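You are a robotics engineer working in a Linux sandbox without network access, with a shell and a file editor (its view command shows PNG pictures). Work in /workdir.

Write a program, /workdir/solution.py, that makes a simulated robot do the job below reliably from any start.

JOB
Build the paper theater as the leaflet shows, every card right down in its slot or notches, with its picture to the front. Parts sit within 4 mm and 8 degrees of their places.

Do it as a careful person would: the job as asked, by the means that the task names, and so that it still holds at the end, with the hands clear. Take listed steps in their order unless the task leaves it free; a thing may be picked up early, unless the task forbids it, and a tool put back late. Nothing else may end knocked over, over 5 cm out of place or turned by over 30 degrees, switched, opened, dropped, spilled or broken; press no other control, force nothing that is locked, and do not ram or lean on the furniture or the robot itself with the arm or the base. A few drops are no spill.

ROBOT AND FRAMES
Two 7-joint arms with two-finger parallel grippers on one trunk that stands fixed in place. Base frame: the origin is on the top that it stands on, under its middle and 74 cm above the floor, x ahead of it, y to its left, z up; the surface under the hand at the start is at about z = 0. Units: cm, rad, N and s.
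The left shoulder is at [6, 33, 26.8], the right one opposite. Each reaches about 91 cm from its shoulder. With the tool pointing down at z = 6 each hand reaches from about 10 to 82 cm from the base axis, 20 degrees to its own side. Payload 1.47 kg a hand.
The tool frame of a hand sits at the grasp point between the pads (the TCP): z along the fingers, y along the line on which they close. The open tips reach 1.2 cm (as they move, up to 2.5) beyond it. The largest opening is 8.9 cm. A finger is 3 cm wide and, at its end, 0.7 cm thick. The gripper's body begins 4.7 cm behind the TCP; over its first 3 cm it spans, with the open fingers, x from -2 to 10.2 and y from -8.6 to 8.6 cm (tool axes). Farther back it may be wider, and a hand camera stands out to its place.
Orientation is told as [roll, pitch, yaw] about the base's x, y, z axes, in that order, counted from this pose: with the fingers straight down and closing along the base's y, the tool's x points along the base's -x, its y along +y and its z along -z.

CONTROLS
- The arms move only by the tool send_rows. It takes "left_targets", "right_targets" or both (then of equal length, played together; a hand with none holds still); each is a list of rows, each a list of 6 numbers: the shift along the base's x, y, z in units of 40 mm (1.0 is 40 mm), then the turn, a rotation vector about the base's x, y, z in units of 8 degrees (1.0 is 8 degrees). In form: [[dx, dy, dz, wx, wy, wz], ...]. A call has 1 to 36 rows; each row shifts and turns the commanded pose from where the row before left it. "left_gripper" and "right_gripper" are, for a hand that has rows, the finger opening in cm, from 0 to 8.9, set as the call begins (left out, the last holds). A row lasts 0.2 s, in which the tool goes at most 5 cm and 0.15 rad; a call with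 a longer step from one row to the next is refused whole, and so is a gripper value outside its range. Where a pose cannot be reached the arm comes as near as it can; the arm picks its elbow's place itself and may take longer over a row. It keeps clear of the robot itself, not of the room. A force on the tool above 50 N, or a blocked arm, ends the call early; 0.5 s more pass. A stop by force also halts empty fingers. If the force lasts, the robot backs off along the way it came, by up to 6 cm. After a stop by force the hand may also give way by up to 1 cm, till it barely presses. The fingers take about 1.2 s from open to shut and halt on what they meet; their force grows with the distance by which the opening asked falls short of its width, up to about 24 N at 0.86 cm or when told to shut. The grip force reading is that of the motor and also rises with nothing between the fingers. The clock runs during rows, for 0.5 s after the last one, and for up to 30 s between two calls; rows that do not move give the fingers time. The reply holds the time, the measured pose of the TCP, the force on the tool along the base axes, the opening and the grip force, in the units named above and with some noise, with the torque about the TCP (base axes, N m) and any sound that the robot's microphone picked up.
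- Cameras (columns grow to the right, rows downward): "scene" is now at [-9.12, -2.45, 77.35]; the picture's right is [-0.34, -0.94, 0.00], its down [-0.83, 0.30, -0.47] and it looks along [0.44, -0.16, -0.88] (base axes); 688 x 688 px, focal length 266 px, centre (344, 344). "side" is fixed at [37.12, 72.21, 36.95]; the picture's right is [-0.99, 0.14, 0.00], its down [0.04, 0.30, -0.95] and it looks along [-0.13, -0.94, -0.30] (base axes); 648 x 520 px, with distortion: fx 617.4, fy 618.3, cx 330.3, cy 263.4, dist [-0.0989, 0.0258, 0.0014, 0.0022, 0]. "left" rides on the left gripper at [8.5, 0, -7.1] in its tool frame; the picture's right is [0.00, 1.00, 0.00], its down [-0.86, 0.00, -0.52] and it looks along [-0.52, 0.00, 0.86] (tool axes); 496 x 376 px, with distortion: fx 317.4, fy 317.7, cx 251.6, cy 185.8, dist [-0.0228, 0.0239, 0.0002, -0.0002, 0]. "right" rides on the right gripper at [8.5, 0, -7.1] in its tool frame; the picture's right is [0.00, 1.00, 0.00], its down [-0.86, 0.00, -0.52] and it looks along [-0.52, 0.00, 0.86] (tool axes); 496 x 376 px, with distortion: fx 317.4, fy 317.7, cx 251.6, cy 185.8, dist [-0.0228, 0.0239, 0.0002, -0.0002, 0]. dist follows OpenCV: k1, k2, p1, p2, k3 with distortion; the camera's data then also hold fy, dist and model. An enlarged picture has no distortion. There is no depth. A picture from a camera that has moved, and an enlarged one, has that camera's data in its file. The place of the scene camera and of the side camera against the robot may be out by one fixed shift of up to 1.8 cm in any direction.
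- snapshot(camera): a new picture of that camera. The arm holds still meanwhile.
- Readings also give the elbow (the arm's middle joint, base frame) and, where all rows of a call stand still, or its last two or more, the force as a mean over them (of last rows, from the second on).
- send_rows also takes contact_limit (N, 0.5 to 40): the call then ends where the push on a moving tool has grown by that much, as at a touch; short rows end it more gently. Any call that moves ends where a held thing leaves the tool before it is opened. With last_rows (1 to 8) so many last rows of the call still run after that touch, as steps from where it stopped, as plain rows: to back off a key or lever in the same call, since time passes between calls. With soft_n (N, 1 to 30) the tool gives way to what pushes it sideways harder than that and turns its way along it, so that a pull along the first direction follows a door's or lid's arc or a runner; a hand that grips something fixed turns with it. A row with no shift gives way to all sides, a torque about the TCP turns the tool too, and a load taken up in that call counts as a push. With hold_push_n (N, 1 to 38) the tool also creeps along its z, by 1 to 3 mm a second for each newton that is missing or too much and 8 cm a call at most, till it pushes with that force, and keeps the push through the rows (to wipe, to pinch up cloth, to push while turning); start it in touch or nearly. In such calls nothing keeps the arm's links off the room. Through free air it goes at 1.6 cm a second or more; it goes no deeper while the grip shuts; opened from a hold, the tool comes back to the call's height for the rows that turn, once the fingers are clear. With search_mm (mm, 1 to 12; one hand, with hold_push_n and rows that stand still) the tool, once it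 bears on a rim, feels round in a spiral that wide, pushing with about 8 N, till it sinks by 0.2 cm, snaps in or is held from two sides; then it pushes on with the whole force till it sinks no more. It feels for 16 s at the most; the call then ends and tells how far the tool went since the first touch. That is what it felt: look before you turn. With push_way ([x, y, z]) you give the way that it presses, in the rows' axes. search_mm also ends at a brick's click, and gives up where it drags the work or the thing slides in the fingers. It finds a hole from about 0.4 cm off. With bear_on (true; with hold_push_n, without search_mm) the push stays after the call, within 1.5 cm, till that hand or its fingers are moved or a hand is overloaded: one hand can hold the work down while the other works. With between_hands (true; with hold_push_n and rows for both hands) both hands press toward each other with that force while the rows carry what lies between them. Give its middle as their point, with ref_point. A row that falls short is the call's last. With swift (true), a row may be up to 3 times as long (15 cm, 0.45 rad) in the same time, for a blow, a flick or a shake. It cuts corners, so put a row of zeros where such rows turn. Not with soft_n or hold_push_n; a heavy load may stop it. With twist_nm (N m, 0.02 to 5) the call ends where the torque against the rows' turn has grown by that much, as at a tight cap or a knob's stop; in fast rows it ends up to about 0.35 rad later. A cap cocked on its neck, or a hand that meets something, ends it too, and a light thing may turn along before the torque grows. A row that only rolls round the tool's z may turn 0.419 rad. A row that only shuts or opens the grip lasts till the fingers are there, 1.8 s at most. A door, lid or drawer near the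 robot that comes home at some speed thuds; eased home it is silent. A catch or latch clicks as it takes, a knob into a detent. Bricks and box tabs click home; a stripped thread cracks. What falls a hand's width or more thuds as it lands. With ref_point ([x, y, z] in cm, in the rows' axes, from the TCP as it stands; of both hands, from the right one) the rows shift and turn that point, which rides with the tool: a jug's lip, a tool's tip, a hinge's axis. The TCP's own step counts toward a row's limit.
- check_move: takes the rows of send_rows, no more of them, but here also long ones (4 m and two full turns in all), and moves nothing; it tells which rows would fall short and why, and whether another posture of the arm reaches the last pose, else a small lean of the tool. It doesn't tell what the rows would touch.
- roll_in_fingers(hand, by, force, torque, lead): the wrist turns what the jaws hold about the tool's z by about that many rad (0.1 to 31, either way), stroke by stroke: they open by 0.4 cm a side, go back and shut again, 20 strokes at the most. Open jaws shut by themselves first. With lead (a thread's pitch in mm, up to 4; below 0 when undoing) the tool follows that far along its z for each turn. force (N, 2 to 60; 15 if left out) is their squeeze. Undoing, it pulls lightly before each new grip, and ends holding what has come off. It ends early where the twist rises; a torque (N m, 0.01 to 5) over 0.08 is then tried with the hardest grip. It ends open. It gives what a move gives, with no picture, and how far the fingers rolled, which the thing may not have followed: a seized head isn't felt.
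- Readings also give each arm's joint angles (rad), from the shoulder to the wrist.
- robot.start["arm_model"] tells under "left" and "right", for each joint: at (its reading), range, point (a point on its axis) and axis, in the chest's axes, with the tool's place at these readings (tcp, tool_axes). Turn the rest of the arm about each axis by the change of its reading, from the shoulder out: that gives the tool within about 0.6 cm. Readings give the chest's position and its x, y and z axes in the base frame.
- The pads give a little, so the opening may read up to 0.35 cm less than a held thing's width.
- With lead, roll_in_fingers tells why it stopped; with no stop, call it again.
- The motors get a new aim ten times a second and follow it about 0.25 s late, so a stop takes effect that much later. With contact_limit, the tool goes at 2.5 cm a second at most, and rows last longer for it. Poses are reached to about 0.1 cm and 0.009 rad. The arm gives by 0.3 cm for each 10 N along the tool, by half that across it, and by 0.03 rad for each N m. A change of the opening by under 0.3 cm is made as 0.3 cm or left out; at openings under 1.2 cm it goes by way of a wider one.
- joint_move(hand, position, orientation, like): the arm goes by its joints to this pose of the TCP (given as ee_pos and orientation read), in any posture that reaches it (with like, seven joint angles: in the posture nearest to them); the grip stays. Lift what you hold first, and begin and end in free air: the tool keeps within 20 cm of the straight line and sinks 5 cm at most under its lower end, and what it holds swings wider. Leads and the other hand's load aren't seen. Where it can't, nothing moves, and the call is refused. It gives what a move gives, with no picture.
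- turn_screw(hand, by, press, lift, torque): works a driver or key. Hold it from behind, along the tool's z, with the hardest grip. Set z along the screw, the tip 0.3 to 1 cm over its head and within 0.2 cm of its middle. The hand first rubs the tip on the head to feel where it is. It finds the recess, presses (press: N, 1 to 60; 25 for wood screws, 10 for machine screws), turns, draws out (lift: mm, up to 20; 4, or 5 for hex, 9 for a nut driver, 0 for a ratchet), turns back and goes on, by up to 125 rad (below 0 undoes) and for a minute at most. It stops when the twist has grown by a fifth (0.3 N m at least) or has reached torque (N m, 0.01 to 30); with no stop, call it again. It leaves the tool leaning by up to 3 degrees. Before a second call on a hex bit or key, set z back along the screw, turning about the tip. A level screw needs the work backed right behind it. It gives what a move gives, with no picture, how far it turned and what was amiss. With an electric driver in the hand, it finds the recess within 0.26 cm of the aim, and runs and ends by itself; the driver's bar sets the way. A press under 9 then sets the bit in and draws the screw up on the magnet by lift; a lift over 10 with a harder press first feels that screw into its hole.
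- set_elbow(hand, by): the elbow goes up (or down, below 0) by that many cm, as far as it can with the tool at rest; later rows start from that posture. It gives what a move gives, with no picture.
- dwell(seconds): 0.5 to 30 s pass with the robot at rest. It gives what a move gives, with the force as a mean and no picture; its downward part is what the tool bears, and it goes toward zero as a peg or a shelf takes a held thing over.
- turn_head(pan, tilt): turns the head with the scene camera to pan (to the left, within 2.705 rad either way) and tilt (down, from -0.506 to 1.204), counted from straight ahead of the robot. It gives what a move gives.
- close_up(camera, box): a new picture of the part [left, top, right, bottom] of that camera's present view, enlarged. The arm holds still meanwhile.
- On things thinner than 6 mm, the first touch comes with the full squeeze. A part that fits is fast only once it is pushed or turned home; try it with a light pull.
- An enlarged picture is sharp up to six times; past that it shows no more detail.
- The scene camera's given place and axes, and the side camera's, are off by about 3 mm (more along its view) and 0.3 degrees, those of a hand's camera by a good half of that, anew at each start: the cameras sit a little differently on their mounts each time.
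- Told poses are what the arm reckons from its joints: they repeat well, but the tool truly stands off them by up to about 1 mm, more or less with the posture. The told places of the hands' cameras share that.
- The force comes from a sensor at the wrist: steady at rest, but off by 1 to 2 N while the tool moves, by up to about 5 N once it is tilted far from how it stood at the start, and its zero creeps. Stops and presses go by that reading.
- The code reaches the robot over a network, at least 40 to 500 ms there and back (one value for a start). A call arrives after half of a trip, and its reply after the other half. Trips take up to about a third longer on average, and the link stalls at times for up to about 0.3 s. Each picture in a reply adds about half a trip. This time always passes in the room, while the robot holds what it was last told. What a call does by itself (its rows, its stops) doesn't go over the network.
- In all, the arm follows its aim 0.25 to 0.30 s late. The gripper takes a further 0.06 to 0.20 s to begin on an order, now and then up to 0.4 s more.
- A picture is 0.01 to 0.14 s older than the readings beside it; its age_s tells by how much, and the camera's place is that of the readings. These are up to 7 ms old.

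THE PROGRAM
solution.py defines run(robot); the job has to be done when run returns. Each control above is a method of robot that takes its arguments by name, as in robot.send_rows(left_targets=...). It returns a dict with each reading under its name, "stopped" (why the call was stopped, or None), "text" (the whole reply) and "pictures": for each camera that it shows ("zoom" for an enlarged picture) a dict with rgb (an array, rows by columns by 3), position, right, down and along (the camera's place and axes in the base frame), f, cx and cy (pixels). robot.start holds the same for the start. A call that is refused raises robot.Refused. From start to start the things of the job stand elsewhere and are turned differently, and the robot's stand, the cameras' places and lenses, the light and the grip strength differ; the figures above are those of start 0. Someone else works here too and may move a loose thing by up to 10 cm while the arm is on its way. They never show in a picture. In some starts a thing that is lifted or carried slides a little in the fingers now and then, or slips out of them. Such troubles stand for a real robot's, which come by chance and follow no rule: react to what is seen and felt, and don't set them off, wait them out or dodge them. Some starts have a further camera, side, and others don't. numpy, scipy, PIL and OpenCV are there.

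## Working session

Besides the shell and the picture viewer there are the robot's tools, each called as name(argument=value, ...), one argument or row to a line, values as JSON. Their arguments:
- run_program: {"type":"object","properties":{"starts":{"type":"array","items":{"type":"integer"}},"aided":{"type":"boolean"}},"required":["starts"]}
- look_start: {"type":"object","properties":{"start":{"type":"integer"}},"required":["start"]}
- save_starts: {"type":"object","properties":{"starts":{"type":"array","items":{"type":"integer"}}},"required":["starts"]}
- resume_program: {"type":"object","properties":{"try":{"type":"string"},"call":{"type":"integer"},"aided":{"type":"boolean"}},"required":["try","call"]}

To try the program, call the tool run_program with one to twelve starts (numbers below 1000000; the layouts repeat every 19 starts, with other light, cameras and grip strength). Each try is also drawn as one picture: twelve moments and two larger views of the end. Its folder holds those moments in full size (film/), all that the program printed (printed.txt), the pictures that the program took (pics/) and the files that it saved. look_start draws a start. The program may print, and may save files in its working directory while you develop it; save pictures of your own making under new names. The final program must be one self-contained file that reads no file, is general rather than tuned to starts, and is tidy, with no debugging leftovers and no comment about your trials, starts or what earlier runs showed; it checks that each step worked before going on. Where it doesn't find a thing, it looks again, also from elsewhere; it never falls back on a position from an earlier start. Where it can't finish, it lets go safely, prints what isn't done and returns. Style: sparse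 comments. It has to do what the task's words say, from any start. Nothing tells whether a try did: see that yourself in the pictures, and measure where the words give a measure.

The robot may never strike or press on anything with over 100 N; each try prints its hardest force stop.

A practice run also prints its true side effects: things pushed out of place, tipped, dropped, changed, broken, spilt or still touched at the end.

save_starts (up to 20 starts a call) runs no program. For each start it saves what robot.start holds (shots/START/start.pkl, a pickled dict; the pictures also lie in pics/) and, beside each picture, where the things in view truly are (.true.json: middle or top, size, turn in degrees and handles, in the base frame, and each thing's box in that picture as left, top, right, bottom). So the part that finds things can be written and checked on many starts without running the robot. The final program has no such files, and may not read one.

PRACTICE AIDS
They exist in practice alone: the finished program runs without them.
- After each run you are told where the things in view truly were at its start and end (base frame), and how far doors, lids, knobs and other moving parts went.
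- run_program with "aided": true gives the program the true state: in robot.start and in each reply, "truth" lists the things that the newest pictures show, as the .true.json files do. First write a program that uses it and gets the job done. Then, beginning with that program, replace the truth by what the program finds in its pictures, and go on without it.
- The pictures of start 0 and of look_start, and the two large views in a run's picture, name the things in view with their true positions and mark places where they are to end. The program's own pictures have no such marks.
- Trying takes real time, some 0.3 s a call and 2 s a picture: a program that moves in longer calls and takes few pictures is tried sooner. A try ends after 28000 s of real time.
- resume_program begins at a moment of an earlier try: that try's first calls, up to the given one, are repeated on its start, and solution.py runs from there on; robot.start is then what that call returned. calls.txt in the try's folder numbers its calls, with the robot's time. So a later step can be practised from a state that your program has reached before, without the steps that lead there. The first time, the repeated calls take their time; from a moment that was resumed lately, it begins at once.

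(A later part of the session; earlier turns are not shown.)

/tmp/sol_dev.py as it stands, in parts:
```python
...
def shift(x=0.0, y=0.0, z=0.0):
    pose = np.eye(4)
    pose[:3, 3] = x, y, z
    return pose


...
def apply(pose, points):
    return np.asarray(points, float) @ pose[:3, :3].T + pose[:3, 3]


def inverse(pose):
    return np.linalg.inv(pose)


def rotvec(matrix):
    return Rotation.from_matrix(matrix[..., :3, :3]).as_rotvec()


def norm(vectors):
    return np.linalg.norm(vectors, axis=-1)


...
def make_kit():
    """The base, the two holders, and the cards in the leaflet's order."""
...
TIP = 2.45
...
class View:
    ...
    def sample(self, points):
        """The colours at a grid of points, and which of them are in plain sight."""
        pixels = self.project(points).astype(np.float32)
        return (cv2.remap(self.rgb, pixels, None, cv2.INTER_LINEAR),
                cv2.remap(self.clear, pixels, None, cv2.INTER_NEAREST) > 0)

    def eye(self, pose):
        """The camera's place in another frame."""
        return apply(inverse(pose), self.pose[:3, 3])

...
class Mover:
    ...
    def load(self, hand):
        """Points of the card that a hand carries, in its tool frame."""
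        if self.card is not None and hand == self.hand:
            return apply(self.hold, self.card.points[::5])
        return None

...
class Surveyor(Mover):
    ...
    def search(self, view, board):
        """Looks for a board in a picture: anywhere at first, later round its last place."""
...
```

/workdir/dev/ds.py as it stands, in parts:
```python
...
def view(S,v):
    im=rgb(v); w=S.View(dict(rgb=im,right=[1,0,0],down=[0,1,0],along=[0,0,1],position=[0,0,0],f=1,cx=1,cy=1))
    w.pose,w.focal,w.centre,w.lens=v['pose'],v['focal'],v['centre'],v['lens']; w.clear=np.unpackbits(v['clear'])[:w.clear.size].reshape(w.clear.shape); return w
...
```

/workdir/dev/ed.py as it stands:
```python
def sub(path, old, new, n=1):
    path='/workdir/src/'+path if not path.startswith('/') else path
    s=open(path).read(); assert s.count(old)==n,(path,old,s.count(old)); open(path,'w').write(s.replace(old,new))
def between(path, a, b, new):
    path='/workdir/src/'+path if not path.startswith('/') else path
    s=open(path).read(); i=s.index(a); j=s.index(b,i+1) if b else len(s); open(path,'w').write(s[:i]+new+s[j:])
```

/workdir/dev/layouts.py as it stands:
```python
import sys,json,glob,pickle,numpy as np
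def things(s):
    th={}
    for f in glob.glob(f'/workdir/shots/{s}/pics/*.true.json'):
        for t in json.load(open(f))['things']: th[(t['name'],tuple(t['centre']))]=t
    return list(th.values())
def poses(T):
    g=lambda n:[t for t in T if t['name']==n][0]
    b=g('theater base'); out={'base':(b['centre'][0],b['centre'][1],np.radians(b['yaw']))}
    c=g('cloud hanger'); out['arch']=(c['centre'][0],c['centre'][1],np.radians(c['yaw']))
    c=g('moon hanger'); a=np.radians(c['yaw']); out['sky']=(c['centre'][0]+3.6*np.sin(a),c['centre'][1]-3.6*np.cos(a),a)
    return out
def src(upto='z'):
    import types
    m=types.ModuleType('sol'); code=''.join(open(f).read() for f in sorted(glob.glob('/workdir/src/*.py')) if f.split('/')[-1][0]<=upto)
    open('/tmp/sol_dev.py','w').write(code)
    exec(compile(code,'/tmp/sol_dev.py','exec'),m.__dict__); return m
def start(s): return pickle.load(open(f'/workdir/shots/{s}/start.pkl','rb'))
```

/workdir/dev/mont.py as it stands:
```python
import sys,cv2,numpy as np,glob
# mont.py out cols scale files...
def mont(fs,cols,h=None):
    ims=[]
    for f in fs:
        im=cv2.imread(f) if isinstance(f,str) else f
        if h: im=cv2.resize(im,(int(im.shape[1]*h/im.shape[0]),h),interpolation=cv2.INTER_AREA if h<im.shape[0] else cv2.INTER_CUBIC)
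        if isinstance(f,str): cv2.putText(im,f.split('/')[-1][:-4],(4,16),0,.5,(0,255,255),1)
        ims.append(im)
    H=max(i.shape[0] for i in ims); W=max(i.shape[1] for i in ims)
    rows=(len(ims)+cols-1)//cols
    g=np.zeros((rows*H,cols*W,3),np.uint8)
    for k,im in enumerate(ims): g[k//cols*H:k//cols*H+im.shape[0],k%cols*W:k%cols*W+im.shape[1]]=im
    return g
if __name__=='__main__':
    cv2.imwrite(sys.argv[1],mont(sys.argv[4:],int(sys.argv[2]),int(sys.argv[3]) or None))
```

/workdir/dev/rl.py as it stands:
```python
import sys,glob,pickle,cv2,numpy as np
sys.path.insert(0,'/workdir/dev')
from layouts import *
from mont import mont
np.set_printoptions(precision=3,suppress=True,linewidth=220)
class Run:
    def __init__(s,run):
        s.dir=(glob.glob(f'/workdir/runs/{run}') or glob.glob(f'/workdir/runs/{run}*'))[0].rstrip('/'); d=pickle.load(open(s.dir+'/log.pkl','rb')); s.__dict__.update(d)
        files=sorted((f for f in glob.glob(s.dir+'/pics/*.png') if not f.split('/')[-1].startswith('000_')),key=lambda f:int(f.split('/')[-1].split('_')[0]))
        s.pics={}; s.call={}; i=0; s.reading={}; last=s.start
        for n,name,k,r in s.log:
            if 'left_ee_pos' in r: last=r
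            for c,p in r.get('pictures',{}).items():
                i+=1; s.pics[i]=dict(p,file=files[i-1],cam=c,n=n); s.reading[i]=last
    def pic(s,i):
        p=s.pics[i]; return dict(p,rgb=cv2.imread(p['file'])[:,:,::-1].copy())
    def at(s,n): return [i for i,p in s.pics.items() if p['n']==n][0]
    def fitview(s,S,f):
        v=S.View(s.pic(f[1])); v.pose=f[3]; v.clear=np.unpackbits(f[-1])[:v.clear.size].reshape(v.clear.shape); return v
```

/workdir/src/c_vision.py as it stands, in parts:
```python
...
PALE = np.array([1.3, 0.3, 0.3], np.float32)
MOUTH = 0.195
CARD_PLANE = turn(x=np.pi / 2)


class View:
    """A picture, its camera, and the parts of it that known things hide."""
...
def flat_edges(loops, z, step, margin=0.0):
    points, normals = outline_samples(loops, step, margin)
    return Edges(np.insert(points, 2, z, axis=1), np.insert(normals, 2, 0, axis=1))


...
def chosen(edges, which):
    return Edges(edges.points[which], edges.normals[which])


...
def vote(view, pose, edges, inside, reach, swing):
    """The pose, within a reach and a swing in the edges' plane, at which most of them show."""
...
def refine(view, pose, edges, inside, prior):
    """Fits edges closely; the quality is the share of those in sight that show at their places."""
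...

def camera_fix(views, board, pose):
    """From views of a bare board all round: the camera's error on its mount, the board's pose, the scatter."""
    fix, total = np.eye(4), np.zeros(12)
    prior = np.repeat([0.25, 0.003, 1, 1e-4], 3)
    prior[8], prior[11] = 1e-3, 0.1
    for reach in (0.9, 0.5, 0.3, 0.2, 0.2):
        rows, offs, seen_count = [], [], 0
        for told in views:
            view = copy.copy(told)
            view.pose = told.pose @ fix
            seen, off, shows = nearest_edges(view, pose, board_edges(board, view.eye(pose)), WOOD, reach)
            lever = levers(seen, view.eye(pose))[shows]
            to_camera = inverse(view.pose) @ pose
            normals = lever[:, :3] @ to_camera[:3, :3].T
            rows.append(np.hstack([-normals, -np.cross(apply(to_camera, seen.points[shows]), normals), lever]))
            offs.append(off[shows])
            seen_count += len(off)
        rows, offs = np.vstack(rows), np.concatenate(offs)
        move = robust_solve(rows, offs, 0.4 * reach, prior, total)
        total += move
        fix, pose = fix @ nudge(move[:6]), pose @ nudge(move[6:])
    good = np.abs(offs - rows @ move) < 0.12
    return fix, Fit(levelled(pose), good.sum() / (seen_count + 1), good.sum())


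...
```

View /tmp/v.png

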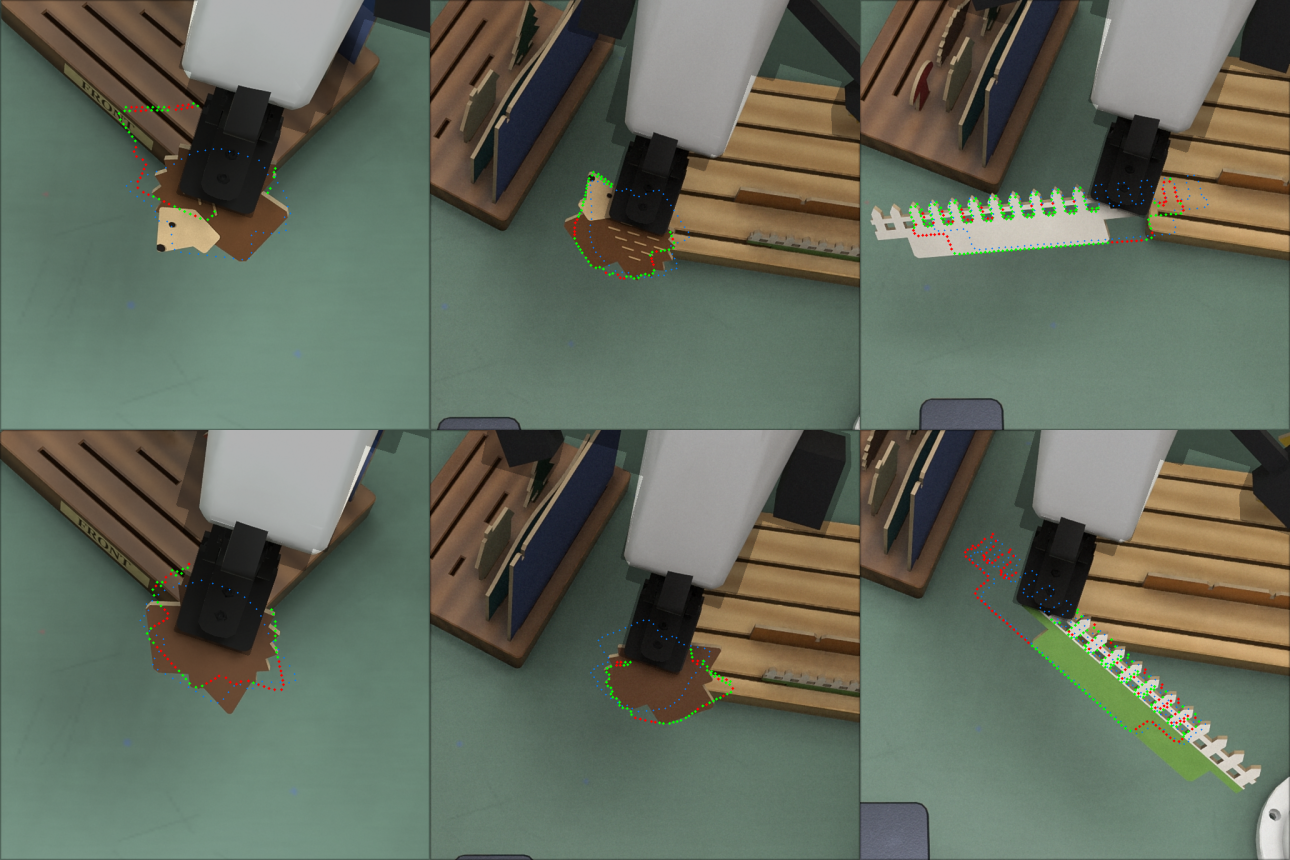

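```bash
cd /workdir && sed -n 64,290p src/c_vision2.py
```

```text
def grown(mask, size):
    return cv2.dilate(mask.astype(np.uint8), np.ones((size, size))) > 0


class Sighting:
    """A view compared with the known scene, at half its resolution."""

    def __init__(self, view, boards, cards, spheres, middle):
        self.view, eye, lines = view, view.pose[:3, 3], sight_lines(view)
        self.depth = np.where(view.clear[::2, ::2], np.inf, 0).astype(np.float32)
        self.kinds = np.full(self.depth.shape, HIDING_KIND, np.uint8)
        for kind, reach in known_hits(eye, lines, boards, cards, spheres):
            self.kinds[reach < self.depth] = kind
            self.depth = np.minimum(self.depth, reach, dtype=np.float32)
        colours = np.log(cv2.GaussianBlur(view.rgb, (0, 0), 0.8) + 8)
        self.strange = self.strangeness(colours[::2, ::2], norm((eye + lines * self.depth[..., None] - middle)[..., :2]) < 26)
        slope = np.hypot(*(norm(cv2.Sobel(colours, -1, *way)) for way in ((1, 0), (0, 1)))) / 8
        slope = cv2.dilate(slope, np.ones((5, 5)))[::2, ::2]
        self.plain = (cv2.morphologyEx(self.kinds, cv2.MORPH_GRADIENT, np.ones((3, 3))) == 0) & (self.kinds < SLOT_KIND)
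        self.edgy = np.tanh((slope - 1.5 * np.median(slope) - 0.02) / 0.06) * ~grown(~self.plain, 3)

    def strangeness(self, colours, near):
        """From -1 where the table's, a board's or a slot's own colour shows to 1 where it does not; 0 if unknown."""
        shade = colours.mean(-1)
        tint = colours - shade[..., None]
        strange, judged = np.ones(shade.shape, np.float32), np.zeros(shade.shape, bool)
        for kind in range(SLOT_KIND):
            region = self.kinds == kind
            sample = near & ~grown(~region, 3)
            if sample.sum() < 80:
                continue
            light = shade - np.median(shade[sample])
            terms = np.stack([np.ones_like(light), np.clip(light, -1.2, 0.3)], -1)
            off = norm(tint - np.median(tint[sample], axis=0))
            for _ in range(3):
                alike = sample & (off < 2.5 * np.median(off[sample]))
                usual = np.linalg.solve(terms[alike].T @ terms[alike] + np.diag([0, 3.0]), terms[alike].T @ tint[alike])
                off = norm(tint - terms @ usual)
            odd = np.clip(off / (1.6 * np.median(off[sample]) + 0.015 + 0.05 * short_of(light, -0.3)) - 1.8, -1, 1)
            odd = np.maximum(odd, np.clip((np.abs(light) - 0.6) / 0.3, -1, 0.3 if kind else -1))
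            around = grown(region, 5)
            if kind:
                slots = around & (self.kinds == SLOT_KIND)
                odd[slots] = np.clip((cv2.erode(light, np.ones((3, 3))) + 0.45) / 0.2, -1, 1)[slots]
                region |= slots
            strange[around] = np.minimum(strange, odd)[around]
            judged |= region
        rims = grown(self.kinds == 0, 3) & grown((self.kinds > 0) & (self.kinds < SLOT_KIND), 3)
        return np.where(rims, np.minimum(strange, 0), strange) * judged

    def shows_things_at(self, points):
        things = grown(~grown(self.strange < 0.3, 3), 7)
        return self.at(points, things)[1] > 0

    def at(self, points, *maps):
        """Which of a grid of points are in front of the known scene, and the maps' values there."""
        pixels = (self.view.project(points) / 2).astype(np.float32)
        depth, *values = (cv2.remap(np.float32(one), pixels, None, cv2.INTER_NEAREST) for one in (self.depth, *maps))
        return norm(points - self.view.pose[:3, 3]) < depth + 0.4, *values


def spread_over(points, count):
    return points[np.linspace(0, len(points) - 1, count).astype(int)]


class Hunt:
    """The search for a card round a place: its sightings vote in a grid for what is inside, outside and on it."""

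    def __init__(self, card, middle, boards, overview):
        self.card, self.middle, self.boards, self.sightings = card, middle, boards, []
        self.centre = card.centre
        self.corner = np.r_[np.subtract(middle[:2], GRID[:2] * CELL / 2), -2 * CELL]
        self.cells = (np.indices(GRID, np.float32).reshape(3, -1, GRID[2]).transpose(1, 2, 0) + 0.5) * CELL + self.corner
        self.votes = np.zeros((3, *self.cells.shape[:2]), np.float32)
        self.free = ~overview.shows_things_at(self.cells)
        self.solid = self.cells[..., 2] < -CELL / 2
        for board in boards:
            local = apply(inverse(board.pose), self.cells)
            self.solid |= ((np.abs(local[..., :2]) < np.subtract(board.half_size, 0.3)).all(-1)
                           & (local[..., 2] < board.top - 0.3) & ~over_slots(board, local, 0.55))
        rim, outward = outline_samples(card.loops, 0.2)
        ring = upright(rim + 0.6 * outward)
        ring = ring[norm(ring[:, None] - upright(rim)).min(1) > 0.5]
        self.probes = np.vstack([spread_over(points, 60) for points in (card.inside, ring, upright(rim))]) - self.centre

    def add(self, sighting):
        self.sightings.append(sighting)
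        strange = sighting.strange
        if self.card.is_like_wood:
            strange = np.where((sighting.kinds > 0) & (sighting.kinds < SLOT_KIND), np.maximum(strange, 0.15 * strange), strange)
        in_sight, strange, edgy = sighting.at(self.cells, strange, sighting.edgy)
        self.votes += (in_sight & self.free) * np.array([strange, -np.maximum(strange, 0) - 0.7 * np.maximum(edgy, 0), edgy])

    def guesses(self, random, count):
        """Poses of the card's middle: anyhow where the votes are, flat on any top, and along the slots."""
        poses = np.tile(np.eye(4), (3, count, 1, 1))
        anyhow, flat, slotted = poses
        inside = (self.votes[0] * ~self.solid).reshape(GRID)
        weights = np.maximum(inside - np.maximum(uniform_filter(inside, 21), 0), 0.01).ravel().astype(float) ** 3
        a, b, c = self.cells.reshape(-1, 3)[random.choice(len(weights), (3, count), p=weights / weights.sum())]
        normal = np.cross(b - a, c - a) + random.normal(size=(count, 3))
        across = np.cross(normal, random.normal(size=(count, 3)))
        for column, axis in enumerate((across, normal, np.cross(across, normal))):
            anyhow[:, :3, column] = axis / norm(axis)[:, None]
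        anyhow[:, :3, 3] = a - (anyhow[:, :3, :3] @ self.probes[random.integers(60, size=count), :, None])[..., 0]
        angles = np.stack([random.choice([-1, 1], count) * np.pi / 2, random.uniform(-np.pi, np.pi, count)], 1)
        flat[:, :3, :3] = Rotation.from_euler("xz", angles).as_matrix()
        flat[:, :3, 3] = anyhow[:, :3, 3]
        flat[count // 2:, :2, 3] = self.corner[:2] + CELL * GRID[:2] * random.uniform(0.15, 0.85, (count - count // 2, 2))
        flat[:, 2, 3] = top_under(self.boards, flat[:, :3, 3]) + HALF_THICK
        slots = np.array([board.pose @ shift(u, v, board.top - 1.4) for board in self.boards for u, v, _ in board.slots])
        angles = np.stack([random.uniform(-np.pi, np.pi, count) * random.integers(2, size=count),
                           random.integers(2, size=count) * np.pi], 1)
        slotted[:, :3, :3] = Rotation.from_euler("yz", angles).as_matrix()
        slotted[:, 0, 3] = random.uniform(-9, 9, count)
        slotted[:, 2, 3] = -(slotted[:, 2, :3] @ self.probes[120:].T).min(1)
        slotted[:] = slots[random.integers(len(slots), size=count)] @ slotted
        return poses

    def scores(self, votes, poses):
        poses = (shift(*-self.corner) @ poses).astype(np.float32) / CELL
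        cells = poses[:, :3, :3] @ np.float32(self.probes.T) + poses[:, :3, 3:]
        x, y, z = (np.clip(cells[:, axis].astype(np.int32), 0, GRID[axis] - 1) for axis in range(3))
        return votes[np.repeat([0, 1, 2], 60), x, y, z].sum(1) / 60

    def candidates(self):
        """The best guesses of each sort climb the votes by random steps; yields those that end unlike each other."""
        random = np.random.default_rng(len(self.sightings))
        sharp = self.votes / len(self.sightings)
        sharp[0] -= 2 * self.solid + 0.008 * norm(self.cells[..., :2] - self.middle[:2])
        sharp = np.pad(sharp.reshape(3, *GRID)[:, 1:-1, 1:-1, :-1], ((0, 0), (1, 1), (1, 1), (0, 1)), constant_values=-0.3)
        soft = gaussian_filter(sharp, (0, 0.9, 0.9, 0.9))
        arms = np.sqrt(np.sum(self.probes ** 2, 1).mean() - np.mean(self.probes ** 2, 0)) + 0.5
        for poses, freedom in zip(self.guesses(random, 50000), (np.ones(6), IN_PLANE, IN_PLANE)):
            scores = np.concatenate([self.scores(soft, part) for part in np.array_split(poses, 12)])
            for votes, kept, rounds, step in ((soft, 2000, 20, 0.7), (soft, 400, 40, 0.4), (sharp, 80, 100, 0.2)):
                poses = poses[self.unlike(poses, scores, kept, 0.6 + step)]
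                scores = self.scores(votes, poses)
                for _ in range(rounds):
                    moves = random.normal(size=(len(poses), 6)) * random.integers(2, size=(len(poses), 6)) * step * freedom
                    steps = np.tile(np.eye(4), (len(poses), 1, 1))
                    steps[:, :3, :3], steps[:, :3, 3] = Rotation.from_rotvec(moves[:, 3:] / arms).as_matrix(), moves[:, :3]
                    tried = poses @ steps
                    new = self.scores(votes, tried)
                    poses[new > scores], scores = tried[new > scores], np.maximum(new, scores)
            for best in {*self.unlike(poses, scores, 6, 0.8), *self.unlike(poses, scores, 10, 3)}:
                yield poses[best] @ shift(*-self.centre), scores[best]

    def unlike(self, poses, scores, count, apart):
        """The best poses, without those that are close to a better one."""
        order = np.argsort(-scores)[:4 * count + 200]
        marks = (poses[order, :3] @ np.insert(self.probes[120::15], 3, 1, axis=1).T).reshape(len(order), -1)
        pairs = KDTree(marks).query_pairs(2 * apart, output_type="ndarray")
        return np.delete(order, pairs.max(1))[:count]

    def fitted(self, pose, prior):
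        """Fits the card's edges in all the sightings at once."""
        middle = CARD_PLANE @ shift(self.centre[0], self.centre[2])
        plane, total = pose @ middle, np.zeros(6)
        for reach in (0.7, 0.5, 0.35, 0.25, 0.18):
            rows, offs, shown, telling = [np.zeros((0, 6))], [[]], [np.zeros(0, bool)], [[]]
            for sighting in self.sightings:
                eye = sighting.view.eye(plane)
                edges = card_edges(self.card, sighting.view.eye(plane @ inverse(middle) @ CARD_PLANE))
                edges = edges._replace(points=edges.points - (self.centre[0], self.centre[2], 0))
                edges = chosen(edges, sighting.at(apply(plane, edges.points[None]))[0][0])
                if abs(eye[2]) > 0.2 * norm(eye) and len(edges.points):
                    seen, off, shows = nearest_edges(sighting.view, plane, edges, None, reach)
                    lever = levers(seen, eye)
                    rows.append(lever / norm(lever[:, :3])[:, None])
                    offs.append(off / norm(lever[:, :3]))
                    shown.append(shows)
                    near_face = seen.points[:, 2] * eye[2] > 0
                    telling.append(near_face * sighting.at(apply(plane, seen.points[None]), sighting.plain)[1][0] if len(off) else [])
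            rows, offs, shown = np.vstack(rows), np.concatenate(offs), np.concatenate(shown)
            move = robust_solve(rows[shown], offs[shown], 0.3 * reach, prior, total)
            total += move
            plane = plane @ nudge(move)
        telling = np.concatenate(telling)
        good = telling @ (shown & (np.abs(offs - rows @ move) < 0.09))
        return Fit(plane @ inverse(middle), good / (telling.sum() + 25), good)

    def fits(self):
        """The candidates, fitted freely and, where they lie low, flat on what is under them, with their ranks."""
        for guess, score in self.candidates():
            pose, quality, _ = self.fitted(guess, (0.5, 0.5, 0.5, 0.1, 0.1, 0.1))
            yield quality + score / 3, pose
            centre, normal = apply(pose, self.centre), pose[:3, 1] * np.sign(pose[2, 1])
            level = top_under(self.boards, centre) + HALF_THICK
            if normal[2] > 0.85 and abs(centre[2] - level) < 1.2:
                righting = np.cross(normal, (0, 0, 1)) / np.sinc(math.acos(min(normal[2], 1)) / np.pi)
                flat = shift(*centre[:2], level) @ turn(*righting) @ shift(*-centre) @ pose
                pose, quality, _ = self.fitted(flat, (0.5, 0.5, 1e-4, 1e-5, 1e-5, 0.1))
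                if top_under(self.boards, apply(pose, self.card.inside)).max() < level:
                    yield quality + score / 3 + 0.08, pose

    def unsteadiness(self, pose, props):
        """From 0 to 1, by how far the card's middle lies outside of the places where something bears it."""
        points = apply(pose, self.card.points)
        borne = np.minimum(points[:, 2] - top_under(self.boards, points), props.query(points)[0] - 0.2) < 0.55
        if not borne.any():
            return 1
        hull = cv2.convexHull(np.float32(points[borne, :2]))
        return np.clip(-cv2.pointPolygonTest(hull, apply(pose, self.centre)[:2].tolist(), True) - 0.8, 0, 1)

    def verdict(self, standing, doubted):
        """The likeliest pose, its rank and its lead; an unsteady pose, or one that came to nothing, ranks lower."""
        props = KDTree(np.vstack([(0, 0, 0)] + [apply(card.berth.pose, card.points) for card in standing]))
        ranked = [(rank - 0.2 * self.unsteadiness(pose, props) - 0.08 * sum(self.card.mismatch(pose, other) < 0.3 for other in doubted), pose)
                  for rank, pose in self.fits()]
        rank, pose = max(ranked, key=lambda item: item[0])
        rival = max([other_rank for other_rank, other in ranked if self.card.mismatch(pose, other) > 1.5], default=0)
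        return pose, rank, rank - rival


def top_under(boards, points):
    """The height of the board or table under points."""
    return np.max([board.top * (np.abs(apply(inverse(board.pose), points)[..., :2]) < board.half_size).all(-1)
                   for board in boards], 0)
```

```bash
cd /workdir && export OMP_NUM_THREADS=1 OPENBLAS_NUM_THREADS=1 && cat > dev/track.py <<'E'
import sys; sys.path.insert(0,'/workdir/dev')
import pickle,numpy as np
# track.py RUN from to name...
d=pickle.load(open('/workdir/runs/%s/log.pkl'%sys.argv[1],'rb')); a,b=map(int,sys.argv[2:4])
for name in sys.argv[4:]:
    last=[]; out=[]
    for n,c,k,r in d['log']:
        if a<=n<=b:
            for t in r.get('truth',[]):
                if t['name'].startswith(name):
                    v=np.r_[t['centre'],t['yaw']/10,t['tilt']/10]
                    if not any(np.abs(v-l).max()<0.25 for l in last[-(2 if name in('card holder','notched') else 1):]): last.append(v); out.append('#%d %s y%d t%d'%(n,t['centre'],t['yaw'],t['tilt']))
    print(name,' | '.join(out[:25]))
E
python3 dev/track.py 038_start57 0 362 hedgehog moon fence; python3 dev/track.py 038_start57 362 900 moon;  python3 dev/track.py 038_start62 0 620 fence; python3 dev/track.py 038_start62 0 1320 moon; awk '/^== hedgehog/{p=1} /#367/{p=0} p' runs/038_start57/log.txt | grep -v picture| cut -c1-150 | head; grep -B8 -A3 "#868 adv" runs/038_start57/log.txt | cut -c1-170;  grep -B4 -A3 "#1293 adv" runs/038_start62/log.txt | cut -c1-170
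```

```text
hedgehog #1 [23.5, -36.3, 3.2] y-77 t0 | #106 [23.6, -36.3, 3.2] y-77 t3 | #107 [23.4, -36.7, 3.2] y-77 t4 | #131 [23.5, -36.5, 3.2] y-77 t55 | #355 [23.6, -36.5, 5.2] y-77 t55 | #356 [23.5, -36.4, 22.2] y-77 t55 | #357 [13.7, -8.3, 26.4] y-56 t73 | #360 [13.6, -8.6, 26.4] y15 t73
moon #1 [28.0, -39.7, 4.0] y-77 t0 | #81 [27.8, -39.7, 4.0] y-77 t4 | #82 [28.2, -40.9, 5.3] y-77 t40 | #296 [28.5, -40.9, 5.3] y-74 t40
fence #1 [17.4, -42.1, 2.4] y-77 t0
moon #362 [28.6, -40.9, 5.3] y-74 t40 | #885 [28.7, -40.8, 8.2] y-74 t41 | #886 [28.6, -40.8, 23.1] y-74 t40 | #887 [13.7, -7.7, 26.1] y-110 t30 | #890 [38.7, -13.8, 22.8] y-136 t0 | #893 [38.4, -13.8, 15.2] y-136 t0 | #895 [38.5, -13.8, 12.8] y-136 t0
fence #1 [21.3, -27.3, 2.4] y-103 t0 | #287 [21.6, -27.6, 4.8] y-102 t14 | #288 [21.7, -29.3, 2.4] y-100 t0 | #614 [21.8, -29.3, 4.3] y-99 t0 | #615 [21.7, -29.3, 21.4] y-99 t0 | #616 [22.0, -24.0, 23.7] y-59 t26 | #617 [22.8, -10.1, 21.1] y14 t42 | #618 [14.0, -2.2, 23.4] y85 t40
moon #1 [31.8, -29.8, 4.0] y-103 t0 | #287 [31.9, -30.2, 6.5] y-102 t14 | #288 [32.0, -35.1, 5.5] y-104 t45 | #1310 [32.0, -35.3, 9.5] y-103 t45 | #1311 [31.9, -35.3, 24.4] y-103 t45 | #1312 [13.8, -8.6, 26.9] y-110 t30 | #1315 [38.1, -2.4, 23.0] y157 t0 | #1318 [38.1, -2.4, 15.3] y157 t0 | #1320 [38.2, -2.3, 12.8] y157 t0
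== hedgehog #347 t866 right cost 5.5 lean 15 u 0.9
  #350 look (24.50 -40.45 -76.78°) q1.00 n194 reach 0 d(-0.01 0.03 0.05°)
  #352 look (24.48 -40.47 -76.74°) q0.98 n159 reach 0 d(0.01 -0.02 0.04°)
   ! #362 show: Trouble the head camera does not make out the card in the fingers
    #854 line STOP z13.86 err [ 0.12 -0.02  1.66] [ 0. -0. -1.] F [-1.7, -0.4, -1.0] 0.28 8
    #857 line STOP z12.70 err [-0.01  0.09  0.5 ] [-0.  2.  6.] F [-1.4, -0.1, -0.1] 0.28 8
  fed 0.20
== moon hanger #859 t2021 right cost 0.7 lean 15 u 0.4
  #862 look (24.64 -40.39 -76.72°) q0.98 n308 reach 0 d(-0.10 0.11 0.13°)
  #864 look (24.59 -40.48 -76.73°) q0.87 n251 reach 0 d(0.08 -0.07 -0.02°)
    #865 line STOP z7.59 err [ 0.3  -0.01 -1.29] [-0. -2.  2.] F [-1.4, -0.6, -0.1] 1.4 5
    #867 line STOP z7.59 err [ 0.25  0.04 -1.3 ] [-0. -2.  2.] F [-1.2, -0.4, -0.9] 1.4 5
   ! #868 advance: Trouble the hand met something on its way down
>> recover moon hanger #868 t2039
  #879 verdict n3 r1.05 l0.41 c(28.6 -39.9 6.8) n[ 0.97  0.23 -0.07] up[-0.1   0.64  0.76] mid [ 28.7 -40.8   5.4] T[28.6, -40.8, 5.3] y-73 t40
  grasp right c3.1 lean 0 tip(0.0 3.4) pitch -0 z[ 0.1  -0.64 -0.76] -> theater base
  #1285 inspected night 1.00/220 hill 1.00/190 pine 1.00/34 cottage 1.00/51 hedgehog 1.00/26 toadstool 0.00/0 stage 1.00/223 left 1.00/133 right 1.00/134 
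== moon hanger #1285 t3565 right cost 0.0 lean 0 u -0.0
  #1288 look (29.37 -26.84 -99.37°) q0.97 n295 reach 0 d(0.08 -0.07 0.13°)
  #1290 look (29.43 -26.84 -99.39°) q0.80 n248 reach 0 d(-0.01 0.06 -0.02°)
   ! #1293 advance: Trouble the fingers did not close on the card
>> recover moon hanger #1293 t3585
  #1304 verdict n3 r1.12 l0.40 c(31.8 -36.5 6.5) n[ 0.98 -0.17 -0.07] up[-0.07 -0.7   0.71] mid [ 32.  -35.3   5.6] T[32.0, -35.2, 5.5] y-104 t45
  grasp right c2.1 lean 0 tip(0.0 3.4) pitch -0 z[ 0.07  0.7  -0.71] -> theater base
```

```bash
cd /workdir && grep -B26 -A12 "#274 feed_in" runs/038_start59/log.txt | cut -c1-130
```

```text
  #214 verdict n5 r0.71 l0.03 c(31.2 21.5 4.3) n[ 1.   -0.06 -0.02] up[0.03 0.02 1.  ] mid [31.3 21.5  4.6] T[31.4, 21.5, 4.4] y-9
  #224 verdict n8 r0.89 l0.19 c(31.4 21.5 4.2) n[ 1.   -0.01 -0.01] up[0.01 0.   1.  ] mid [31.4 21.5  4.4] T[31.4, 21.5, 4.4] y-9
  berth holder of the stage arch (4.22 -3.60 0.00°) True
== cottage #224 t520 left cost 3.2 lean -0 u 0.0
  #227 look (35.04 25.58 -91.22°) q1.00 n156 reach 0 d(0.06 0.01 0.00°)
  #229 look (35.04 25.67 -91.21°) q1.00 n132 reach 0 d(-0.08 0.00 0.02°)
  #231 shut True 0.28 [0.4, -0.1, -0.4]
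  #236 show q1.00 d [-0.238  0.102] 0.30° raw [-0.24  0.1 ]
  #239 look (25.91 -2.05 -4.14°) q1.00 n155 reach 0 d(-0.12 0.00 -0.17°)
  #241 look (25.87 -2.07 -4.09°) q1.00 n128 reach 0 d(-0.03 -0.02 0.05°)
    #242 line STOP z2.03 err [ 0.03 -0.01  0.38] [ 2. -4. -4.] F [-0.4, 0.6, -0.3] 0.28 8
    #243 line ok   z2.03 err [ 0.01 -0.04  0.39] [ 6. -4. -2.] F [-2.1, 2.3, 6.2] 0.33 8
    #246 line ok   z2.00 err [-0.02 -0.08  0.35] [-0. -4. -4.] F [-2.0, 0.0, 5.4] 0.28 8
    #249 line STOP z2.28 err [ 0.01 -0.04  0.64] [-0.  5.  3.] F [0.3, -0.1, -0.1] 0.28 8
    #250 line STOP z2.28 err [-0.   -0.02  0.64] [-0.  5.  3.] F [0.1, 0.2, 0.1] 0.28 8
    #253 line STOP z2.22 err [-0.   -0.    0.57] [ 2. -4.  4.] F [-0.2, 0.1, -0.4] 0.28 8
    #254 line STOP z2.24 err [ 0.01 -0.02  0.59] [ 2. -4.  4.] F [0.0, 0.2, 0.0] 0.28 8
    #257 line STOP z2.27 err [-0.03 -0.07  0.63] [-0.  5. -3.] F [-0.1, 0.1, 0.2] 0.28 8
    #258 line STOP z2.27 err [-0.02 -0.06  0.63] [-0.  5. -3.] F [-0.1, 0.0, 0.1] 0.28 8
    #261 line ok   z1.97 err [-0.01 -0.08  0.31] [-1. -4. -3.] F [-2.0, -0.6, 5.1] 0.28 8
    #264 line STOP z2.27 err [ 0.05 -0.04  0.64] [-0. -0. -3.] F [0.2, -0.1, 0.0] 0.28 8
    #265 line STOP z2.26 err [ 0.05 -0.03  0.63] [-0.  3. -3.] F [0.1, 0.1, 0.2] 0.28 8
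    #268 line STOP z2.13 err [-0.06  0.09  0.47] [6. 6. 5.] F [-0.1, 0.5, -0.5] 0.28 8
    #269 line ok   z1.96 err [0.02 0.04 0.29] [7. 4. 5.] F [0.8, 1.9, 5.3] 0.28 8
    #272 line STOP z2.25 err [ 0.01 -0.05  0.61] [-3.  3. -4.] F [0.2, 0.1, 0.2] 0.28 8
    #273 line STOP z2.25 err [-0.   -0.08  0.61] [-5.  3. -4.] F [0.2, 0.0, -0.2] 0.28 8
   ! #274 feed_in: Trouble the card does not go in
  #278 show q1.00 d [-0.256  0.063] 0.42° raw [-0.26  0.06]
  #281 look (25.95 -1.87 -3.91°) q1.00 n156 reach 0 d(0.06 0.20 0.18°)
  #283 look (25.95 -1.87 -3.78°) q1.00 n128 reach 0 d(0.00 0.00 0.12°)
    #284 line STOP z1.94 err [-0.06 -0.01  0.28] [ 7. -1.  2.] F [0.1, -0.1, -0.3] 0.28 8
    #285 line STOP z1.96 err [-0.05 -0.    0.31] [ 7.  3. -0.] F [-0.2, -0.4, 0.0] 0.28 8
    #288 line ok   z1.99 err [-0.03 -0.12  0.34] [-3.  2. -0.] F [-2.0, -0.2, 5.6] 0.28 8
    #291 line STOP z2.23 err [ 0.03 -0.04  0.6 ] [2. 0. 0.] F [0.4, -0.1, -0.5] 0.28 8
    #292 line STOP z2.23 err [ 0.03 -0.04  0.6 ] [2. 0. 0.] F [0.2, 0.3, 0.4] 0.28 8
    #295 line STOP z2.12 err [-0.07 -0.01  0.47] [2. 0. 0.] F [0.0, 0.0, -0.3] 0.28 8
    #296 line STOP z2.07 err [-0.11 -0.02  0.42] [-0.  0.  0.] F [0.0, 0.3, -0.2] 0.28 8
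    #297 line STOP z2.12 err [-0.11 -0.02  0.46] [-5. -2. -1.] F [0.0, 0.2, 0.1] 0.28 8
    #300 line STOP z2.09 err [0.03 0.03 0.44] [ 5. -2. -1.] F [0.7, 1.1, -0.6] 0.28 8
```

```bash
cd /workdir && export OMP_NUM_THREADS=1 OPENBLAS_NUM_THREADS=1 && cat > dev/t_bias.py <<'E'
import sys,re,glob
for d in sorted(glob.glob('runs/03[478]_*')):
    out={'left':[],'right':[]}; cur=None
    for l in open(d+'/log.txt'):
        m=re.match(r'== (\w+).* (left|right) cost',l)
        if m: cur=m.groups()
        m=re.search(r'show q\S+ d \[(.*?)\] (\S+)° raw \[(.*?)\]',l)
        if m and cur:
            x,z=map(float,m[3].split()); dx=float(m[1].split()[0])
            out[cur[1]].append('%s%+d%s'%(cur[0][:2],round(100*x),'*' if abs(dx-x)<0.006 and abs(x)>0.03 else '')); cur=None
    print(d[5:],'L',' '.join(out['left']),'| R',' '.join(out['right']))
E
python3 dev/t_bias.py; grep -E "^==|show q|head " runs/038_start59/log.txt | head -16
```

```text
034_start1 L hi-1 hi-3 co+6 to-11 st+18 le+2 | R ni-3 hi-7 pi+22 he-5 fe+1 ri+7 mo-15 cl+12
034_start11 L hi-7 co-1 to-13 st+7 le-5 cl+3 | R ni-11 pi+1 he-17 fe+4 ri+2 mo-1
034_start12 L hi-4 co-10 to-9 st+6 le+4 cl+6 | R ni+11 hi-6 hi-11 pi+0 he-7 fe-2 fe-6 ri+8 mo-13
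034_start14 L hi+8 co-10 to-14 fe-25 st-15 le+2 cl-10 | R ni+4 pi+4 he-4 ri-1 mo+5
034_start15 L  | R ni+3 hi+12 hi-26 pi+7 co-1 he+5 to-13 fe+8 st-5 le-5 ri+4 mo+4 cl+5
034_start16 L hi+6 co-1 to+0 st+11 le-1 | R ni+17 pi-8 he-5 fe-1 ri-1 mo+9 cl+8
034_start17 L hi+1 co+3 to-10 st+3 le-6 cl-1 | R ni+14 pi+12 he-18 fe+14 ri-17 mo-7
037_start39 L hi-21 co+12 to-1 st-5 le-13 | R ni-11 pi+1 he-11 fe+11 ri-5 mo-7 cl+7
037_start42 L hi-16 co-15 to+7* st-4 le+18 cl-8 | R ni+14 hi+5 hi+8 pi+8 he+3 fe+4 ri+3 mo+5
037_start46 L hi+17 co+2 to-4 st+1 le-14 cl-15 | R ni+7 hi-4 pi-2 he-9 fe+3 ri+3 mo+3
037_start47 L hi-23 co-5 to+10 st+1 le+3 ri-2 cl-20 | R ni+6 pi-8 he+1 fe-8 mo-1
037_start50 L hi-14 co+3 to-9 st+8 le-2 cl+4 | R ni+3 pi+4 he+6 fe+5 ri+7 mo-6
037_start51 L ni+3 hi-4 pi+12 co+6 he+6 to-5 st+6 le-6 mo-7 cl-2 | R fe+7 ri+10
037_start54 L hi+10 co-13 to-8 st+8 le-3 | R ni+4 pi+10 he-9 fe+3 ri-4 mo+9 cl-3
037_start56 L to+5 st+6 le-10 cl+3 | R ni+14 hi-26 pi+16 co+10 he+0 fe-10 ri-6 mo+1
038_start57 L hi-18 to-10 to+5* st+1 le-2 cl+2 | R ni-60* pi-16 co+4 he+53* fe+7* ri-8 mo-79*
038_start59 L hi+0 co-24* to-18 fe-6 st+9* cl+4* | R ni+3 pi-5* he-7 le-9 ri-12 mo+18*
038_start60 L hi+14 co+0 to+7 fe-18 st+17 le-2 cl-8* | R ni+19 pi+4* he-8* ri-1 mo+10
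038_start62 L co-21* to-41* st+26 le-12 cl-2 | R ni-3 hi-19 pi+1 he-13* fe-31* fe+15* ri-13* mo+15*
038_start63 L hi-18* co-15 to-5 st+2 le-2 | R ni+14 pi+13 he-8 fe+1 ri+30*
038_start64 L hi-43* co+10 to+4* st+6 le-11 cl-12 | R ni-4 pi+5 he+4 fe+6 ri+9* mo-2
  head left [ 1.215 -0.211 -0.404] [-0.2    0.939  1.338]
  head right [ 1.316 -0.24  -0.412] [-0.302  0.853  4.821]
== night sky #46 t87 right cost 0.0 lean 0 u -0.0
  #58 show q0.87 d [ 0.013 -0.   ] -0.39° raw [0.03 0.31]
== hill #68 t151 left cost 0.5 lean 36 u 9.7
  #84 show q0.93 d [ 0.001 -0.   ] -0.07° raw [0.   0.25]
== pine tree #101 t239 right cost 1.3 lean 0 u -0.0
== pine tree #142 t329 right cost 1.3 lean 0 u -0.0
  #154 show q1.00 d [-0.052 -0.02 ] 0.17° raw [-0.05 -0.02]
== cottage #184 t431 left cost 3.2 lean -0 u 0.0
== cottage #224 t520 left cost 3.2 lean -0 u 0.0
  #236 show q1.00 d [-0.238  0.102] 0.30° raw [-0.24  0.1 ]
  #278 show q1.00 d [-0.256  0.063] 0.42° raw [-0.26  0.06]
== hedgehog #325 t738 right cost 0.0 lean 0 u 0.5
  #337 show q0.95 d [-0.028  0.   ] -0.33° raw [-0.07 -0.03]
== toadstool #346 t789 left cost 0.3 lean -0 u 0.0
```

```bash
cd /workdir && export OMP_NUM_THREADS=1 OPENBLAS_NUM_THREADS=1 && cat > dev/t_fing0.py <<'E'
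import sys; sys.path.insert(0,'dev')
from rl import *
from scipy.spatial.transform import Rotation
S=src(); cards={c.name:c for c in S.make_kit()[2]}
def tool_of(r,h):
    p=S.shift(*r[h+'_ee_pos']); p[:3,:3]=Rotation.from_euler('xyz',r[h+'_orientation']).as_matrix(); return p@S.TOOL_DOWN
def shows(pattern):
    for d in sorted(glob.glob('runs/'+pattern)):
        R=Run(d.split('/')[-1]); by={}
        for f in R.fits:
            if f[0]=='card': by.setdefault(f[1],[]).append(f)
        for p,fs in by.items():
            r=R.reading[p]; h=min(S.HANDS,key=lambda h:abs(r[h+'_ee_pos'][1]))
            yield R,p,h,tool_of(r,h),fs
if __name__=='__main__':
    ims=[]
    for R,p,h,tool,fs in shows('037*'):
        if p%5: continue
        v=R.fitview(S,fs[0]); s=np.sign(v.eye(tool)[1])
        x,z=np.meshgrid(np.arange(-3,3,0.03),np.arange(-3,4.5,0.03))
        im=v.sample(S.apply(tool,np.stack([x,0*x+s*0.87,z],-1)))[0]
        im=(255*(im/255)**0.6).astype(np.uint8); cv2.rectangle(im,(int(1.45/0.03),int(1.4/.03)),(int(4.55/.03),int(5.45/.03)),(255,0,0),1); ims.append(im[:,:,::-1])
        if len(ims)==16: break
    cv2.imwrite('/tmp/v.png',mont(ims,8))
E
python3 dev/t_fing0.py
```

```text
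(no output)
```

View /tmp/v.png

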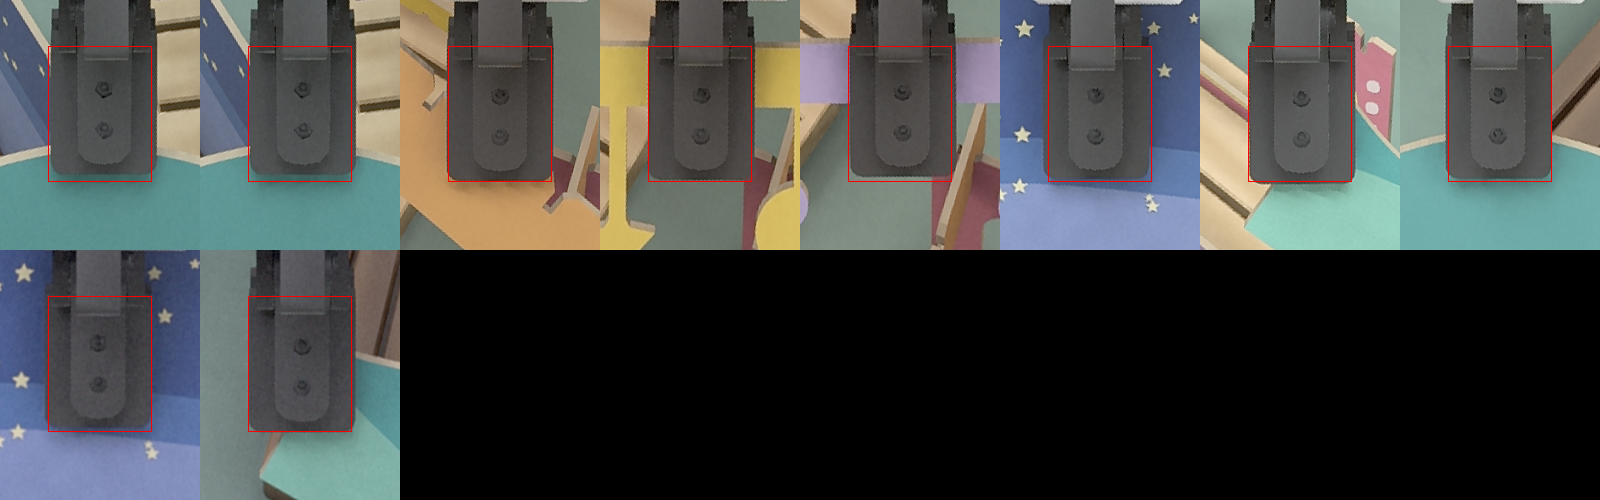

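```bash
cd /workdir && export OMP_NUM_THREADS=1 OPENBLAS_NUM_THREADS=1 && python3 - <<'E'
import sys; sys.path.insert(0,'dev')
from ed import *
sub('c_vision.py','''def camera_fix(views''','''def fit_finger(view, tool):
    """The pose of a tool, shut on a card, at which its nearer finger shows."""
    to_back = shift(y=math.copysign(FINGER_BACK, view.eye(tool)[1])) @ CARD_PLANE
    outline = flat_edges([[(-1.55, -1.3), (1.55, -1.3), (1.55, TIP), (-1.55, TIP)]], 0, 0.15, 0.35)
    edges = chosen(outline, outline.normals[:, 1] > -0.5)
    fit = refine(view, vote(view, tool @ to_back, edges, None, 0.6, 0), edges, None, (0.3, 0.3, 1e-4, 1e-4, 1e-4, 1e-4))
    return fit._replace(pose=fit.pose @ inverse(to_back))


def camera_fix(views''')
sub('c_vision.py','MOUTH = 0.195\n','MOUTH = 0.195\nFINGER_BACK = 0.87\n')
E
cat > dev/t_fing.py <<'E'
import sys; sys.path.insert(0,'dev')
from t_fing0 import *
rows=[]; last=None
for R,p,h,tool,fs in shows('03[478]*'):
    f=max(fs,key=lambda f:f[7][1])
    if f[7][1]<0.75: continue
    v=S.View(R.pic(p)); v.pose=f[3]; ff=S.fit_finger(v,tool); fo=(S.inverse(tool)@ff.pose)[[0,2],3]
    hold0=S.inverse(tool)@fs[0][4]; pad=np.array([0,0,1.5])
    e=(S.apply(S.inverse(tool)@f[7][0]@S.inverse(hold0),pad)-pad)[[0,2]]; rot=S.rotvec(S.inverse(fs[0][4])@f[7][0])[1]
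    rows.append((R.dir[-11:],f[2],h,R.pics[p]['n'],ff.quality,*fo,*e,rot,np.sign(v.eye(tool)[1]),hold0[0,0]))
pickle.dump(rows,open('/tmp/fing.pkl','wb'))
a=np.array([r[4:] for r in rows]); names=np.array([r[1] for r in rows]); sd=lambda x:1.48*np.median(np.abs(x-np.median(x,0)),0)
print(len(a),'finger q',np.percentile(a[:,0],[0,2,10,50]))
print('finger',np.median(a[:,1:3],0),sd(a[:,1:3]),np.abs(a[:,1:3]).max(0)); print('card',np.median(a[:,3:5],0),sd(a[:,3:5])); d=a[:,3:5]-a[:,1:3]; print('diff',np.median(d,0),sd(d),'rot',sd(a[:,5]))
for n in cards:
    k=names==n; print('%-13s'%n,k.sum(),'card-x %.2f %.2f'%(np.median(d[k,0]*np.sign(a[k,7])),sd(d[k,0]*np.sign(a[k,7]))),'z %.2f %.2f'%(np.median(d[k,1]),sd(d[k,1])),'rot %.4f %.4f'%(np.median(a[k,5]),sd(a[k,5])),'q %.2f'%a[k,0].min())
for s in (1,-1): k=a[:,6]==s; print(s,np.median(d[k],0),sd(d[k]))
E
python3 dev/t_fing.py
```

```text
279 finger q [0.889 0.889 0.944 1.   ]
finger [-0.025 -0.044] [0.063 0.064] [0.371 0.524]
card [ 0.02  -0.004] [0.091 0.064]
diff [0.047 0.036] [0.055 0.061] rot 0.004098117394599742
night sky     22 card-x -0.01 0.07 z -0.17 0.10 rot -0.0013 0.0038 q 0.89
hill          38 card-x 0.03 0.08 z 0.06 0.07 rot 0.0016 0.0043 q 0.94
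pine tree     21 card-x 0.04 0.09 z 0.04 0.06 rot 0.0009 0.0030 q 0.90
cottage       22 card-x -0.01 0.06 z -0.20 0.33 rot 0.0004 0.0052 q 0.95
hedgehog      21 card-x -0.04 0.08 z -0.02 0.09 rot -0.0021 0.0043 q 0.89
toadstool     23 card-x -0.04 0.06 z 0.04 0.05 rot 0.0021 0.0043 q 0.94
fence         26 card-x -0.02 0.11 z 0.02 0.06 rot 0.0002 0.0030 q 0.93
stage arch    22 card-x 0.00 0.05 z 0.10 0.04 rot 0.0008 0.0049 q 0.94
left rail     21 card-x -0.04 0.07 z 0.03 0.05 rot 0.0003 0.0026 q 1.00
right rail    21 card-x -0.06 0.09 z 0.05 0.04 rot -0.0002 0.0038 q 0.95
moon hanger   21 card-x -0.03 0.07 z 0.06 0.04 rot 0.0039 0.0056 q 0.89
cloud hanger  21 card-x -0.02 0.05 z 0.05 0.04 rot -0.0010 0.0061 q 0.89
1 [0.049 0.053] [0.053 0.065]
-1 [0.046 0.026] [0.059 0.066]
```

```bash
cd /workdir && export OMP_NUM_THREADS=1 OPENBLAS_NUM_THREADS=1 && cat > dev/t_fing2.py <<'E'
import sys,copy,math; sys.path.insert(0,'dev')
from t_fing0 import *
def variant(view,tool,sat):
    to_back = S.shift(y=math.copysign(0.87, view.eye(tool)[1])) @ S.CARD_PLANE
    outline = S.flat_edges([[(-1.55, -1.3), (1.55, -1.3), (1.55, S.TIP), (-1.55, S.TIP)]], 0, 0.15, 0.35)
    edges = S.chosen(outline, outline.normals[:, 1] > -0.5)
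    own=np.median(view.sample(S.apply(tool@to_back,0.5*edges.points[None]))[0][0],0)
    v=copy.copy(view); d=S.norm(np.log((view.rgb+15)/(own+15))); v.rgb=np.repeat((100*np.tanh(d/sat))[...,None],3,2).astype(np.float32)
    ins=-np.ones(3,np.float32)/3
    fit = S.refine(v, S.vote(v, tool @ to_back, edges, ins*0.3, 0.6, 0), edges, ins, (0.3, 0.3, 1e-4, 1e-4, 1e-4, 1e-4))
    return fit._replace(pose=fit.pose @ S.inverse(to_back))
sats=(0.4,0.7,1.2); rows={s:[] for s in sats}; names=[]
for R,p,h,tool,fs in shows('03[478]*'):
    f=max(fs,key=lambda f:f[7][1])
    if f[7][1]<0.75: continue
    v=S.View(R.pic(p)); v.pose=f[3]
    hold0=S.inverse(tool)@fs[0][4]; pad=np.array([0,0,1.5])
    e=(S.apply(S.inverse(tool)@f[7][0]@S.inverse(hold0),pad)-pad)[[0,2]]; names.append(f[2])
    for s in sats:
        ff=variant(v,tool,s); rows[s].append((ff.quality,*(S.inverse(tool)@ff.pose)[[0,2],3],*e))
names=np.array(names); sd=lambda x:1.48*np.median(np.abs(x-np.median(x,0)),0)
for s in sats:
    a=np.array(rows[s]); d=a[:,3:5]-a[:,1:3]
    print(s,'q',np.percentile(a[:,0],[0,2,10]),'finger',np.median(a[:,1:3],0),'diff',np.median(d,0),sd(d))
    print('   ',' '.join('%s %.2f/%.2f'%(n[:3],np.median(d[names==n,1]),sd(d[names==n,1])) for n in cards))
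E
python3 dev/t_fing2.py
```

```text
0.4 q [0.778 0.889 1.   ] finger [-0.024 -0.067] diff [0.045 0.062] [0.055 0.058]
    nig 0.05/0.05 hil 0.07/0.06 pin 0.06/0.04 cot 0.07/0.04 hed 0.01/0.05 toa 0.06/0.07 fen 0.04/0.05 sta 0.11/0.05 lef 0.06/0.04 rig 0.09/0.04 moo 0.06/0.04 clo 0.07/0.04
0.7 q [0.778 0.92  1.   ] finger [-0.023 -0.061] diff [0.045 0.054] [0.055 0.053]
    nig 0.03/0.04 hil 0.07/0.06 pin 0.05/0.04 cot 0.06/0.04 hed -0.00/0.06 toa 0.05/0.06 fen 0.04/0.05 sta 0.10/0.06 lef 0.05/0.05 rig 0.07/0.03 moo 0.06/0.04 clo 0.06/0.04
1.2 q [0.722 0.889 0.976] finger [-0.026 -0.054] diff [0.045 0.05 ] [0.055 0.059]
    nig -0.02/0.16 hil 0.06/0.06 pin 0.05/0.04 cot 0.05/0.04 hed -0.00/0.05 toa 0.05/0.05 fen 0.04/0.06 sta 0.10/0.04 lef 0.04/0.05 rig 0.06/0.02 moo 0.06/0.05 clo 0.06/0.04
```

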